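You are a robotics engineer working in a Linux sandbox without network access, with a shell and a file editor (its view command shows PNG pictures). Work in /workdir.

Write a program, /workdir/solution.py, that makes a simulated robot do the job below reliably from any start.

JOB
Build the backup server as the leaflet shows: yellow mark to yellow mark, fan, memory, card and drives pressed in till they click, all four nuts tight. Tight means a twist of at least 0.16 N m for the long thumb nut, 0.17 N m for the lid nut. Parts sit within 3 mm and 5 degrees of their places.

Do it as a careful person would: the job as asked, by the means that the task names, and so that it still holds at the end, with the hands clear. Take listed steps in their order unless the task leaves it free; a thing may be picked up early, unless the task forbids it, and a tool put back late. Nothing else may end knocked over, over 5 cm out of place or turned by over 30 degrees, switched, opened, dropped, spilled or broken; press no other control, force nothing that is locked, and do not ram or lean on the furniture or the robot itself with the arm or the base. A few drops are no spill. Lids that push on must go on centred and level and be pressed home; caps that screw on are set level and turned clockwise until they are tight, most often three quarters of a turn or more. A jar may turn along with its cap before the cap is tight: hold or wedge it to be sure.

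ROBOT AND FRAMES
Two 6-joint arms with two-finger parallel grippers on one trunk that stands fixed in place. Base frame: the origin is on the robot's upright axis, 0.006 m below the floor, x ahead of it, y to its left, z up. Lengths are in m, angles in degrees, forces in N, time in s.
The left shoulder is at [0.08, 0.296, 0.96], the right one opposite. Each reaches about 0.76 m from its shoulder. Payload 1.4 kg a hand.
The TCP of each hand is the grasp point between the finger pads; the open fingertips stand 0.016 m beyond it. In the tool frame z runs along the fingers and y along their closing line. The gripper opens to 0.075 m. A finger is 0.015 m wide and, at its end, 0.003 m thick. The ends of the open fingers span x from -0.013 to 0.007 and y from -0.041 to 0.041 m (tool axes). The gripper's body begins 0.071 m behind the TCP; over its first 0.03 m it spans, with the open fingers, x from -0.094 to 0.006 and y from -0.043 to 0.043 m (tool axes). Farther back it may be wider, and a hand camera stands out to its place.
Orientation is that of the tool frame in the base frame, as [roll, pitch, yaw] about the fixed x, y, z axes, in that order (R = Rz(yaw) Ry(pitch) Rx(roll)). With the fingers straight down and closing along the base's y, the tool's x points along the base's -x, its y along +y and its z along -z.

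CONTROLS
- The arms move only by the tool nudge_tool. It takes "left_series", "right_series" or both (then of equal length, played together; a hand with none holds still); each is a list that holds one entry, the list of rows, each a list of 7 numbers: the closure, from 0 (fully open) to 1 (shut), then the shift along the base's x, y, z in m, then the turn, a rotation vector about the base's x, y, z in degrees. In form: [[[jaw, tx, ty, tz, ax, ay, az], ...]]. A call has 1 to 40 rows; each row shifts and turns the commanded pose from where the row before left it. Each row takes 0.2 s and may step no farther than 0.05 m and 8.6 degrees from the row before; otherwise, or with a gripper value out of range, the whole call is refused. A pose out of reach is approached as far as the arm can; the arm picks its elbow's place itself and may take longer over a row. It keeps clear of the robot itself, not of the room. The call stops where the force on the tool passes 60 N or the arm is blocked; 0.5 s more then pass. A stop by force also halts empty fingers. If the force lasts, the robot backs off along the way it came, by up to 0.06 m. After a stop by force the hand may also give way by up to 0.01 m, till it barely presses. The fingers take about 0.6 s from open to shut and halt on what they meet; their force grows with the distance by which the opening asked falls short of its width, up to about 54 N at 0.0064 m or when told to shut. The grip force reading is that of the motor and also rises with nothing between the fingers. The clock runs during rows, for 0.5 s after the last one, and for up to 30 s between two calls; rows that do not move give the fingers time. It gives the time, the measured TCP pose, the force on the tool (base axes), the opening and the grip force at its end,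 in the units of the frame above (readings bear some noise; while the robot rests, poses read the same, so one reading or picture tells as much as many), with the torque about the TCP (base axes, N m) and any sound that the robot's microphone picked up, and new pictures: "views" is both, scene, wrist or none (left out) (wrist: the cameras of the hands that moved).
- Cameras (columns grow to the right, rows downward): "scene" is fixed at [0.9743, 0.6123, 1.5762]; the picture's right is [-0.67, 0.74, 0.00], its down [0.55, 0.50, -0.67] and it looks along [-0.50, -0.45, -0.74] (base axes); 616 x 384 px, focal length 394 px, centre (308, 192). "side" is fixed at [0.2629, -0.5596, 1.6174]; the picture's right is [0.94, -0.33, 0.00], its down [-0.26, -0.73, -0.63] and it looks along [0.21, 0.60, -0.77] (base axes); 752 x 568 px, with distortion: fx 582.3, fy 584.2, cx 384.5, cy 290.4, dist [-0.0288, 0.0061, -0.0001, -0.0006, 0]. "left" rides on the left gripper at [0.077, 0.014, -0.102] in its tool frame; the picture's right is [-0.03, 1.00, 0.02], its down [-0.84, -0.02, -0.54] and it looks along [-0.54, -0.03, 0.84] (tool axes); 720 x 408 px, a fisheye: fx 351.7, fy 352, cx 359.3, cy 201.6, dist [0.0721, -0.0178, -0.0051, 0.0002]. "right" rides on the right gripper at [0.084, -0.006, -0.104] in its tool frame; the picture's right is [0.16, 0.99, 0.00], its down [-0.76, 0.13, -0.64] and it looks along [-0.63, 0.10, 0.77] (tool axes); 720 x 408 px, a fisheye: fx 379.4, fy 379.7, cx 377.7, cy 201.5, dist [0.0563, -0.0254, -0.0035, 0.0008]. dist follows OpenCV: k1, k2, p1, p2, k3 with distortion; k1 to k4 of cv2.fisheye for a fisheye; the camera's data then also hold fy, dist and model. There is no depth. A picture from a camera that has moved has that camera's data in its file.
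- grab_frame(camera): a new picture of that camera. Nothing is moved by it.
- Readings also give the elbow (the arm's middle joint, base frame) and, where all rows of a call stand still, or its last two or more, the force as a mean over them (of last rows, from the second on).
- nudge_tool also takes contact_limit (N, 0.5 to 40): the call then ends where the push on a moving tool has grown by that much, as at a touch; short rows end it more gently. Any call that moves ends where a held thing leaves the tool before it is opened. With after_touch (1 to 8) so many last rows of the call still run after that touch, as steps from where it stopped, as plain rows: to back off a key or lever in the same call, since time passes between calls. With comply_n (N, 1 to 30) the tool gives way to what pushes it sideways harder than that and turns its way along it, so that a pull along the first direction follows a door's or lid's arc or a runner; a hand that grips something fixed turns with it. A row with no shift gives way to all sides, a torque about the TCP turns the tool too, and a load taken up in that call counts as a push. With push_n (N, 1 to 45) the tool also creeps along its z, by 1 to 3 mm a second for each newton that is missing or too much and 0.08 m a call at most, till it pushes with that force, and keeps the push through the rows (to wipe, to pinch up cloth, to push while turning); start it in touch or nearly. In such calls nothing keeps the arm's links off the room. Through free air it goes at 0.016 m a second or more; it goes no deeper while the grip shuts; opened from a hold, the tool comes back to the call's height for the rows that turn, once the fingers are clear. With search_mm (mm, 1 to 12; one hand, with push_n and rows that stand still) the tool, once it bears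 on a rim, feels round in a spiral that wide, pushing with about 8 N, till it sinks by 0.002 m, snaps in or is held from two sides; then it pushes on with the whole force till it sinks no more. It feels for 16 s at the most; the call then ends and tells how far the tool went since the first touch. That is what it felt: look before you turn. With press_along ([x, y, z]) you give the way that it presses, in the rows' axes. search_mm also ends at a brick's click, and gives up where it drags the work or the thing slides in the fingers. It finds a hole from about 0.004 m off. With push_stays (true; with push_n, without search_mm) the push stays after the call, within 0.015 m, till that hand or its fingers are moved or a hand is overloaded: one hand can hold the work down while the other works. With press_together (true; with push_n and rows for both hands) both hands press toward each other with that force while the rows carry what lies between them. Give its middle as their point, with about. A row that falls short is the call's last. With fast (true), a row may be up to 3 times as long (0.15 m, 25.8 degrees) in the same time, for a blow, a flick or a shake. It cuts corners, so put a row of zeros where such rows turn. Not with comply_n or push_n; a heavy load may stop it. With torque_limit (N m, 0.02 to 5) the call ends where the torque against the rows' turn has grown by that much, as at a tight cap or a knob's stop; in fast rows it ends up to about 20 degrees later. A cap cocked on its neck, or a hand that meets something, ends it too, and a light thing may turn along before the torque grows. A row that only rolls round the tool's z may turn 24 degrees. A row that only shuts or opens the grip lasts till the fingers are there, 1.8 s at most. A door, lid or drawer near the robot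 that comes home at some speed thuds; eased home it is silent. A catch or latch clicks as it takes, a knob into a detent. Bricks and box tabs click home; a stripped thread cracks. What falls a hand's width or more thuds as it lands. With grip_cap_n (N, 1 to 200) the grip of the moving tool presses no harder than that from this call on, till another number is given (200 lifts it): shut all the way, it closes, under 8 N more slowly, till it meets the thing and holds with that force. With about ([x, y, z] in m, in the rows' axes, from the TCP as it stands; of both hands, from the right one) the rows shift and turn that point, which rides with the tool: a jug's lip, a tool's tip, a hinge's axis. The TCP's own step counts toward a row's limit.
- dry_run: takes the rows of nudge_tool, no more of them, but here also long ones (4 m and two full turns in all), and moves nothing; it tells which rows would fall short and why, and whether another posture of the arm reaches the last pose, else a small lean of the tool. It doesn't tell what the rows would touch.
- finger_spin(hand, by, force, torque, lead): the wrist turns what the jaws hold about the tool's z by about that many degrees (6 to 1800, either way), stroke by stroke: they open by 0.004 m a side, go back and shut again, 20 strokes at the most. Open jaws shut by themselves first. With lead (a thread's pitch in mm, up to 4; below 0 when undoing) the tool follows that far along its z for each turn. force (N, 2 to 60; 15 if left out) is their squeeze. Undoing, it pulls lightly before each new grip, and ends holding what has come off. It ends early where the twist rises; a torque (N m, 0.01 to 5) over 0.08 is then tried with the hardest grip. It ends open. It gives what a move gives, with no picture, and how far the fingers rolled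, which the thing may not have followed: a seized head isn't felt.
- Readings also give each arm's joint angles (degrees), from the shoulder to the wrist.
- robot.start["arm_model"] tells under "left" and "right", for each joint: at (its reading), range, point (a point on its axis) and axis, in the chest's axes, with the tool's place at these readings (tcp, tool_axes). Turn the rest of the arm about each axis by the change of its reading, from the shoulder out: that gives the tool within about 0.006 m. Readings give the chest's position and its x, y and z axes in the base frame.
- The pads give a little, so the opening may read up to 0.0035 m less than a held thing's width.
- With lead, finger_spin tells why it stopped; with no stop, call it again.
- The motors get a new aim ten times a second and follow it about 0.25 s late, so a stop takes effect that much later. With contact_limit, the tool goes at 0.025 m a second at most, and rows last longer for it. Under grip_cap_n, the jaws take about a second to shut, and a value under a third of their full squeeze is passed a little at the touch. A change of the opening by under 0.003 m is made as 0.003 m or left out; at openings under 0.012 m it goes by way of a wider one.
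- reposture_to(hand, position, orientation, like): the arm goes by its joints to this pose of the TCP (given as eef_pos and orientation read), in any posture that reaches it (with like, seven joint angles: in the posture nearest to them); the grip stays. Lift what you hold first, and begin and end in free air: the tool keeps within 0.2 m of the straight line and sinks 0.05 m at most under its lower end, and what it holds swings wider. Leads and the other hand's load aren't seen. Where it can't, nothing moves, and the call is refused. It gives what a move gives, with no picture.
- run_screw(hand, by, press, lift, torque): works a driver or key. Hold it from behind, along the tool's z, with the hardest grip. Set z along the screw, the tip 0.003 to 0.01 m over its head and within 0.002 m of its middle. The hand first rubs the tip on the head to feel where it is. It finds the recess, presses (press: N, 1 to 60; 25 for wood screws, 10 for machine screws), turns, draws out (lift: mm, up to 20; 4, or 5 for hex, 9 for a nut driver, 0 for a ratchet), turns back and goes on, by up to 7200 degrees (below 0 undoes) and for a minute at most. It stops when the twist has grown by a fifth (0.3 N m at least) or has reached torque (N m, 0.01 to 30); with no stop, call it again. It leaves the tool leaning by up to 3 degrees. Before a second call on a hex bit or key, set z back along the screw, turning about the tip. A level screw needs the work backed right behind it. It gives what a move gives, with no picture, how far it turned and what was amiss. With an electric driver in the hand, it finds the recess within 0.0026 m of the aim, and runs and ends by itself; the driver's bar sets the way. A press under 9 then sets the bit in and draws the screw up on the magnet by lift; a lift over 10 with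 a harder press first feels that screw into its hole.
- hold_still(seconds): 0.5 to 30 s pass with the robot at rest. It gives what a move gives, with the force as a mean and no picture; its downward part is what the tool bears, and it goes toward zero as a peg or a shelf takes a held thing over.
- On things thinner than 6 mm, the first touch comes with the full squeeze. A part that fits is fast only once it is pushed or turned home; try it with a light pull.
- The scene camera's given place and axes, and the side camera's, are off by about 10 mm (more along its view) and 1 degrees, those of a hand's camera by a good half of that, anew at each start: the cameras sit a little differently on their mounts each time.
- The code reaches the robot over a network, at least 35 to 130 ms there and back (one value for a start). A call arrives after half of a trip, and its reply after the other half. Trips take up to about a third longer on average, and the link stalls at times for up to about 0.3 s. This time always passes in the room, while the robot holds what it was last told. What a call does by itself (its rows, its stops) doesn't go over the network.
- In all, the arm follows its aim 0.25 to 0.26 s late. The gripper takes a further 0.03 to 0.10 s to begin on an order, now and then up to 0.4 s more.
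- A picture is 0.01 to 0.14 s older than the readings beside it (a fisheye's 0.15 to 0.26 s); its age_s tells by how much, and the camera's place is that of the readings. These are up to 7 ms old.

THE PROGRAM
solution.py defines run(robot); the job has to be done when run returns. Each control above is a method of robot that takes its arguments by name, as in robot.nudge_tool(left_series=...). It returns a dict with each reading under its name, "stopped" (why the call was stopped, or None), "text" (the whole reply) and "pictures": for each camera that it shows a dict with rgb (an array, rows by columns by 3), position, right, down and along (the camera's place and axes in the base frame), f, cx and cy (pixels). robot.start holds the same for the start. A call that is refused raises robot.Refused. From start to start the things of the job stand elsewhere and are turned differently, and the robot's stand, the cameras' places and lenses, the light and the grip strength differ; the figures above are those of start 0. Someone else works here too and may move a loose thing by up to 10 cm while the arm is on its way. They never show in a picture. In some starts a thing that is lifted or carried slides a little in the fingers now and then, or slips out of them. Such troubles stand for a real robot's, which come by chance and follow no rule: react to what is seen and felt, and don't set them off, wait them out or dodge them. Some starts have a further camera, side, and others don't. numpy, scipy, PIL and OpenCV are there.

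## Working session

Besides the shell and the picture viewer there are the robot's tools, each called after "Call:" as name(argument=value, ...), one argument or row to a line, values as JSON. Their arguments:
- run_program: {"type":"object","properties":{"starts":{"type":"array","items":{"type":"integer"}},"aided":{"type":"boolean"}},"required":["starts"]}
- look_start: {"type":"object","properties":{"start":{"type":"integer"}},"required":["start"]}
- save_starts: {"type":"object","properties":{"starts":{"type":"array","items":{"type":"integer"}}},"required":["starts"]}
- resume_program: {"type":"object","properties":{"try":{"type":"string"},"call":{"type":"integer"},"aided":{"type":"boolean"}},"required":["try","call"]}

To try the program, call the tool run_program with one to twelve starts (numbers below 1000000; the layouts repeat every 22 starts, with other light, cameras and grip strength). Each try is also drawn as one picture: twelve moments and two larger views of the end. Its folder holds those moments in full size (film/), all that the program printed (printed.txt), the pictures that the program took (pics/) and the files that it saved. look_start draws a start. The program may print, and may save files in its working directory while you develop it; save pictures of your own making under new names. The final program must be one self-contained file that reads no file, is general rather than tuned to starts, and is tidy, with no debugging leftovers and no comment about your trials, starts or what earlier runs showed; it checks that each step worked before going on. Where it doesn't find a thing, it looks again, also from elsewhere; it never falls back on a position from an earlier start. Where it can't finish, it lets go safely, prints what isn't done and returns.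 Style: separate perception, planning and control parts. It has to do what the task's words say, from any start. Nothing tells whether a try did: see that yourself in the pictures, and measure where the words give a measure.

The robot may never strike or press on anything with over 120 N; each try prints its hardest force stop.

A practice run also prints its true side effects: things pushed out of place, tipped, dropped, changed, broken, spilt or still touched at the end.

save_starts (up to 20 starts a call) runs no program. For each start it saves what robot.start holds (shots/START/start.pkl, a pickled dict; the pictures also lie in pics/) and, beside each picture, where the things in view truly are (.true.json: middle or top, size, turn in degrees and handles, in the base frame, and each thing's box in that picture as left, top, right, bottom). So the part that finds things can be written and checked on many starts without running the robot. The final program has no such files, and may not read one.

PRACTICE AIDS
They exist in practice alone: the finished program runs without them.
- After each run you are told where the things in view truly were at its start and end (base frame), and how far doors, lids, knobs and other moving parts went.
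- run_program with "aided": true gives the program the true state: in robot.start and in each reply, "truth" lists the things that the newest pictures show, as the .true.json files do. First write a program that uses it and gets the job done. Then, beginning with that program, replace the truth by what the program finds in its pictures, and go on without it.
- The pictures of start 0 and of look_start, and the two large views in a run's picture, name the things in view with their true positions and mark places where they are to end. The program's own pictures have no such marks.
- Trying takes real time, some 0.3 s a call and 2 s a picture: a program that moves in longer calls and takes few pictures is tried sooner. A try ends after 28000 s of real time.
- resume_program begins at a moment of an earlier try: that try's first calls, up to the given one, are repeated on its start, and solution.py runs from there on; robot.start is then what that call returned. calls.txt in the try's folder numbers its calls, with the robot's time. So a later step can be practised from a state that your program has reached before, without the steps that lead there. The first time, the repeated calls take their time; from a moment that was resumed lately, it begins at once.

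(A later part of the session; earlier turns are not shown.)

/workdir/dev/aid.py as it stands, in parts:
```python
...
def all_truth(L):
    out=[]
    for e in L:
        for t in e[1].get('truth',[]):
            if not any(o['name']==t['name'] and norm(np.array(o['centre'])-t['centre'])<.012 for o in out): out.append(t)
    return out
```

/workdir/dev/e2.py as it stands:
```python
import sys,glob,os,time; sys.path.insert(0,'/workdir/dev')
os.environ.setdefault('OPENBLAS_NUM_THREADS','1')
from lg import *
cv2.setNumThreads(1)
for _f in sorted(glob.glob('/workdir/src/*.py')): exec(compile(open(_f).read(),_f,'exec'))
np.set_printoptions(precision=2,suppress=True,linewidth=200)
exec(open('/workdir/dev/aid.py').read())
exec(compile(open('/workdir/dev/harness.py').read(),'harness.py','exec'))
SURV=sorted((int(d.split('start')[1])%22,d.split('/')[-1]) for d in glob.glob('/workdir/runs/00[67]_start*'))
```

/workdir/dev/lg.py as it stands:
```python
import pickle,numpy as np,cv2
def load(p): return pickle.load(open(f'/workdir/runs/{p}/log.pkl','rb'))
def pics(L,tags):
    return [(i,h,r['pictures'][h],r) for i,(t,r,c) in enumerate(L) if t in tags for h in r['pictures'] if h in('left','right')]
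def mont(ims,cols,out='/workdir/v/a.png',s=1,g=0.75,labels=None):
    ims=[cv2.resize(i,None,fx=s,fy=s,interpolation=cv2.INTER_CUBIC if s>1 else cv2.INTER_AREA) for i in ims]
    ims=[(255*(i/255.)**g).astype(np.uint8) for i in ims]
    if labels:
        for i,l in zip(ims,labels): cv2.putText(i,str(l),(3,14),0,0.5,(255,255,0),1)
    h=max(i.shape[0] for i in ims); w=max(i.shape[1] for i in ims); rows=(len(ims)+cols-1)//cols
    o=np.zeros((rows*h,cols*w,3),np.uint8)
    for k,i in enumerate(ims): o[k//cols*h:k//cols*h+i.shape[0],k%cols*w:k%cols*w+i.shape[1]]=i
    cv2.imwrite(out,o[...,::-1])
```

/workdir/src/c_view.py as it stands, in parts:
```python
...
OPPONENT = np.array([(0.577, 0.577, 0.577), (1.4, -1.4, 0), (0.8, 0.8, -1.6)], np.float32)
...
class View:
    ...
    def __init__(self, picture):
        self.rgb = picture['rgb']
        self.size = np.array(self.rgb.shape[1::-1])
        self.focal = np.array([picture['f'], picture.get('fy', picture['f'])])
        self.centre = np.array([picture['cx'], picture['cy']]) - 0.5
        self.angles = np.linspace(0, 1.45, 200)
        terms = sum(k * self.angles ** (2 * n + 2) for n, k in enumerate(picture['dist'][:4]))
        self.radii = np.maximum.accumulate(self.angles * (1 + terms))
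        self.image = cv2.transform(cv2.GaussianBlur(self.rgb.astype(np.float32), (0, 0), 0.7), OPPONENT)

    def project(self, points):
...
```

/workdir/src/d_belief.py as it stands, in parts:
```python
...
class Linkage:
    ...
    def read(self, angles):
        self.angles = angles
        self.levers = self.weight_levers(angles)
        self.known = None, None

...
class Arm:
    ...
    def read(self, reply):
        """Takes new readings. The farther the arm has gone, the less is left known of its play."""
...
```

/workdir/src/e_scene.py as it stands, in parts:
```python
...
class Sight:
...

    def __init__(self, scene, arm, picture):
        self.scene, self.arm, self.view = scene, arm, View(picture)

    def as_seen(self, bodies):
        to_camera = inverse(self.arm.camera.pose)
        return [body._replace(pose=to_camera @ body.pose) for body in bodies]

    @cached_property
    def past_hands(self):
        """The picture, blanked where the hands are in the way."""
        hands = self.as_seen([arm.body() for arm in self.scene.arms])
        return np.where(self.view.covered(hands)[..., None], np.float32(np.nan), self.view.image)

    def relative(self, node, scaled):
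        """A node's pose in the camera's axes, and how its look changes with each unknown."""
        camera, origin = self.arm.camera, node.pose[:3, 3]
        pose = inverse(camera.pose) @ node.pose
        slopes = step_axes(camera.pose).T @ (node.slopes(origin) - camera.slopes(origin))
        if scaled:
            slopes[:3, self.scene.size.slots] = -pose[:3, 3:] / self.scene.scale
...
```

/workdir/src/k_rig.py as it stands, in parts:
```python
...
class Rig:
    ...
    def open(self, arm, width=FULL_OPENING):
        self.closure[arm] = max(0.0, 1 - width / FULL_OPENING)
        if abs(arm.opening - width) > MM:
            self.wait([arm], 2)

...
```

View /workdir/v/a.png

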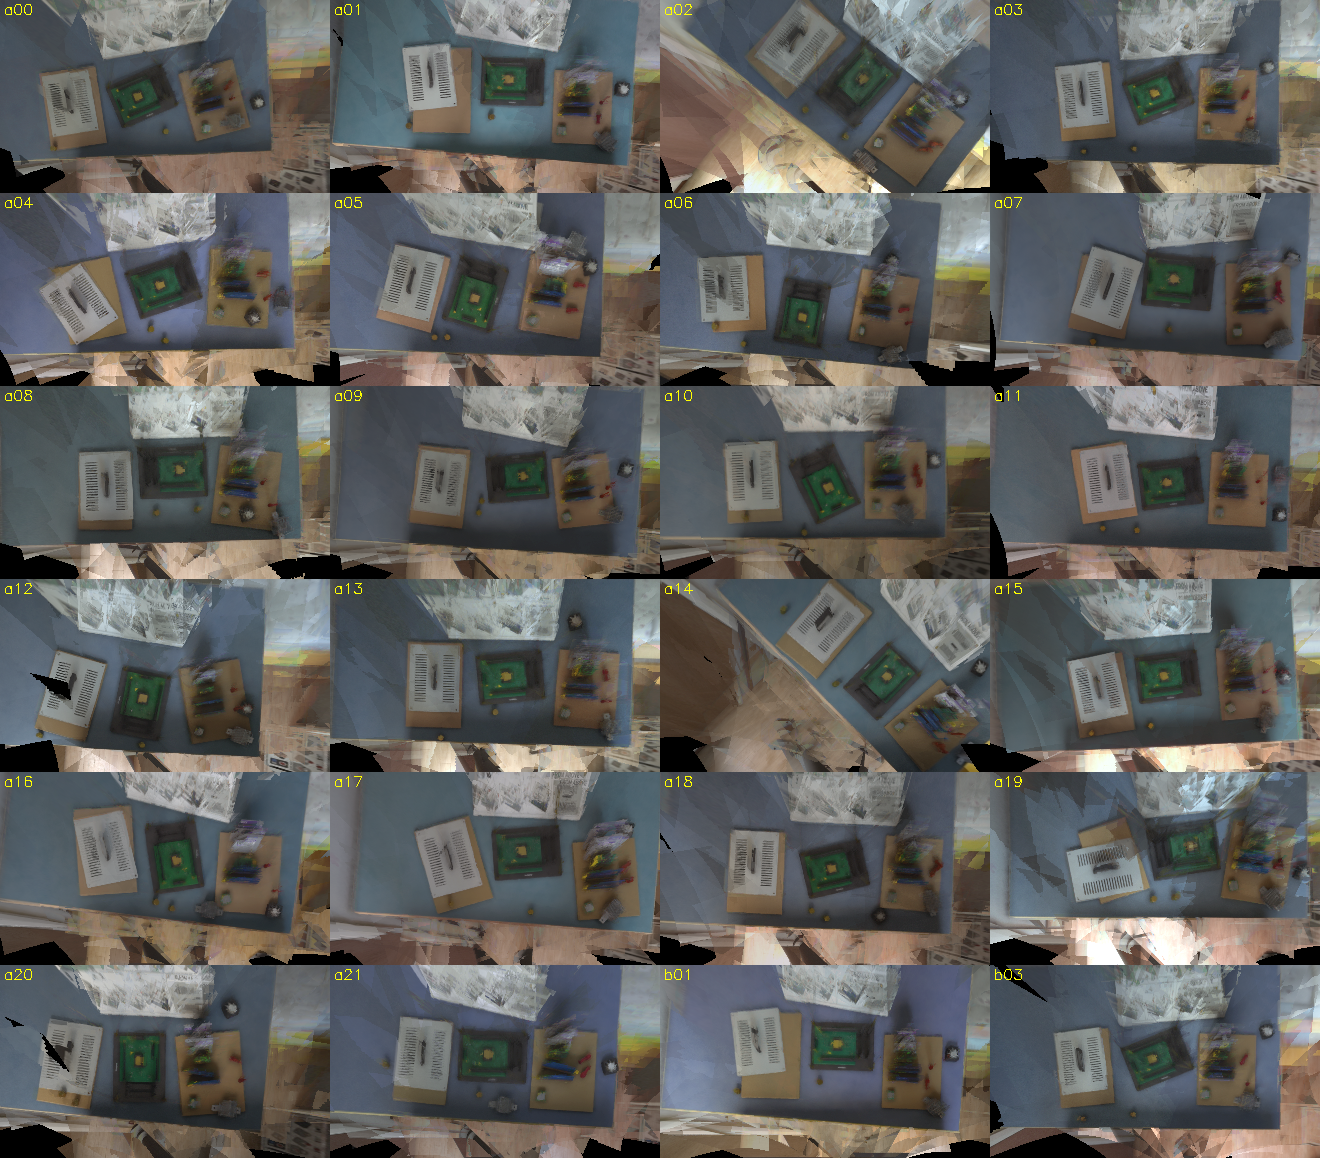

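```bash
cd /workdir/dev; cat > tmp.py <<'E'
from e2 import *
import collections
o=[];N=collections.Counter(); tl=collections.defaultdict(list)
for f in sorted(glob.glob('/workdir/surv/*.pkl')):
    L,sc=pickle.load(open(f,'rb')); T=all_truth([(0,r) for r in L]); s0=[t for t in T if t['name']=='server frame'][0]['size'][0]/.26
    o.append(np.array([t for t in T if t['name']=='lid board'][0]['size'])/s0*1000); N.update({t['name'] for t in T})
    for t in T:
        if t.get('tilt',0)>3 and f[-7]=='a': tl[t['name']].append(int(t['tilt']))
print(np.mean(o,0),np.std(o,0),N,dict(tl))
E
python tmp.py
python - <<'E'
p='/workdir/src/c_view.py'; s=open(p).read()
s=s.replace('''        self.image = cv2.transform(cv2.GaussianBlur(self.rgb.astype(np.float32), (0, 0), 0.7), OPPONENT)
''','''
    @cached_property
    def image(self):
        return cv2.transform(cv2.GaussianBlur(self.rgb.astype(np.float32), (0, 0), 0.7), OPPONENT)
''')
open(p,'w').write(s)
E
```

```text
[219.22 317.34   8.33] [12.61 19.05  0.63] Counter({'memory module': 30, 'heat sink': 30, 'lid board': 30, 'processor fan': 30, 'long thumb nut': 30, 'network card': 30, 'processor': 30, 'backup drive': 30, 'lid nut': 30, 'server parts board': 30, 'server frame': 30, 'server lid': 30, 'server leaflet': 2, 'door lever': 2}) {'long thumb nut': [88, 88, 88, 88, 88, 88, 88, 88, 88, 88, 88, 88, 88, 88, 88, 88, 88, 88, 88, 88, 88, 88, 88], 'memory module': [4, 4, 4, 4, 4, 4, 4, 4, 9, 4, 4, 9, 5, 4, 4, 4, 4, 4, 4, 4, 4, 4, 4, 4, 4, 4, 4, 4, 4, 5, 4, 4, 4, 4, 4, 8, 4, 4, 4, 4, 7, 4, 9], 'network card': [90, 93], 'heat sink': [7, 9, 7, 6], 'processor fan': [16, 7, 8], 'lid nut': [85]}
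```

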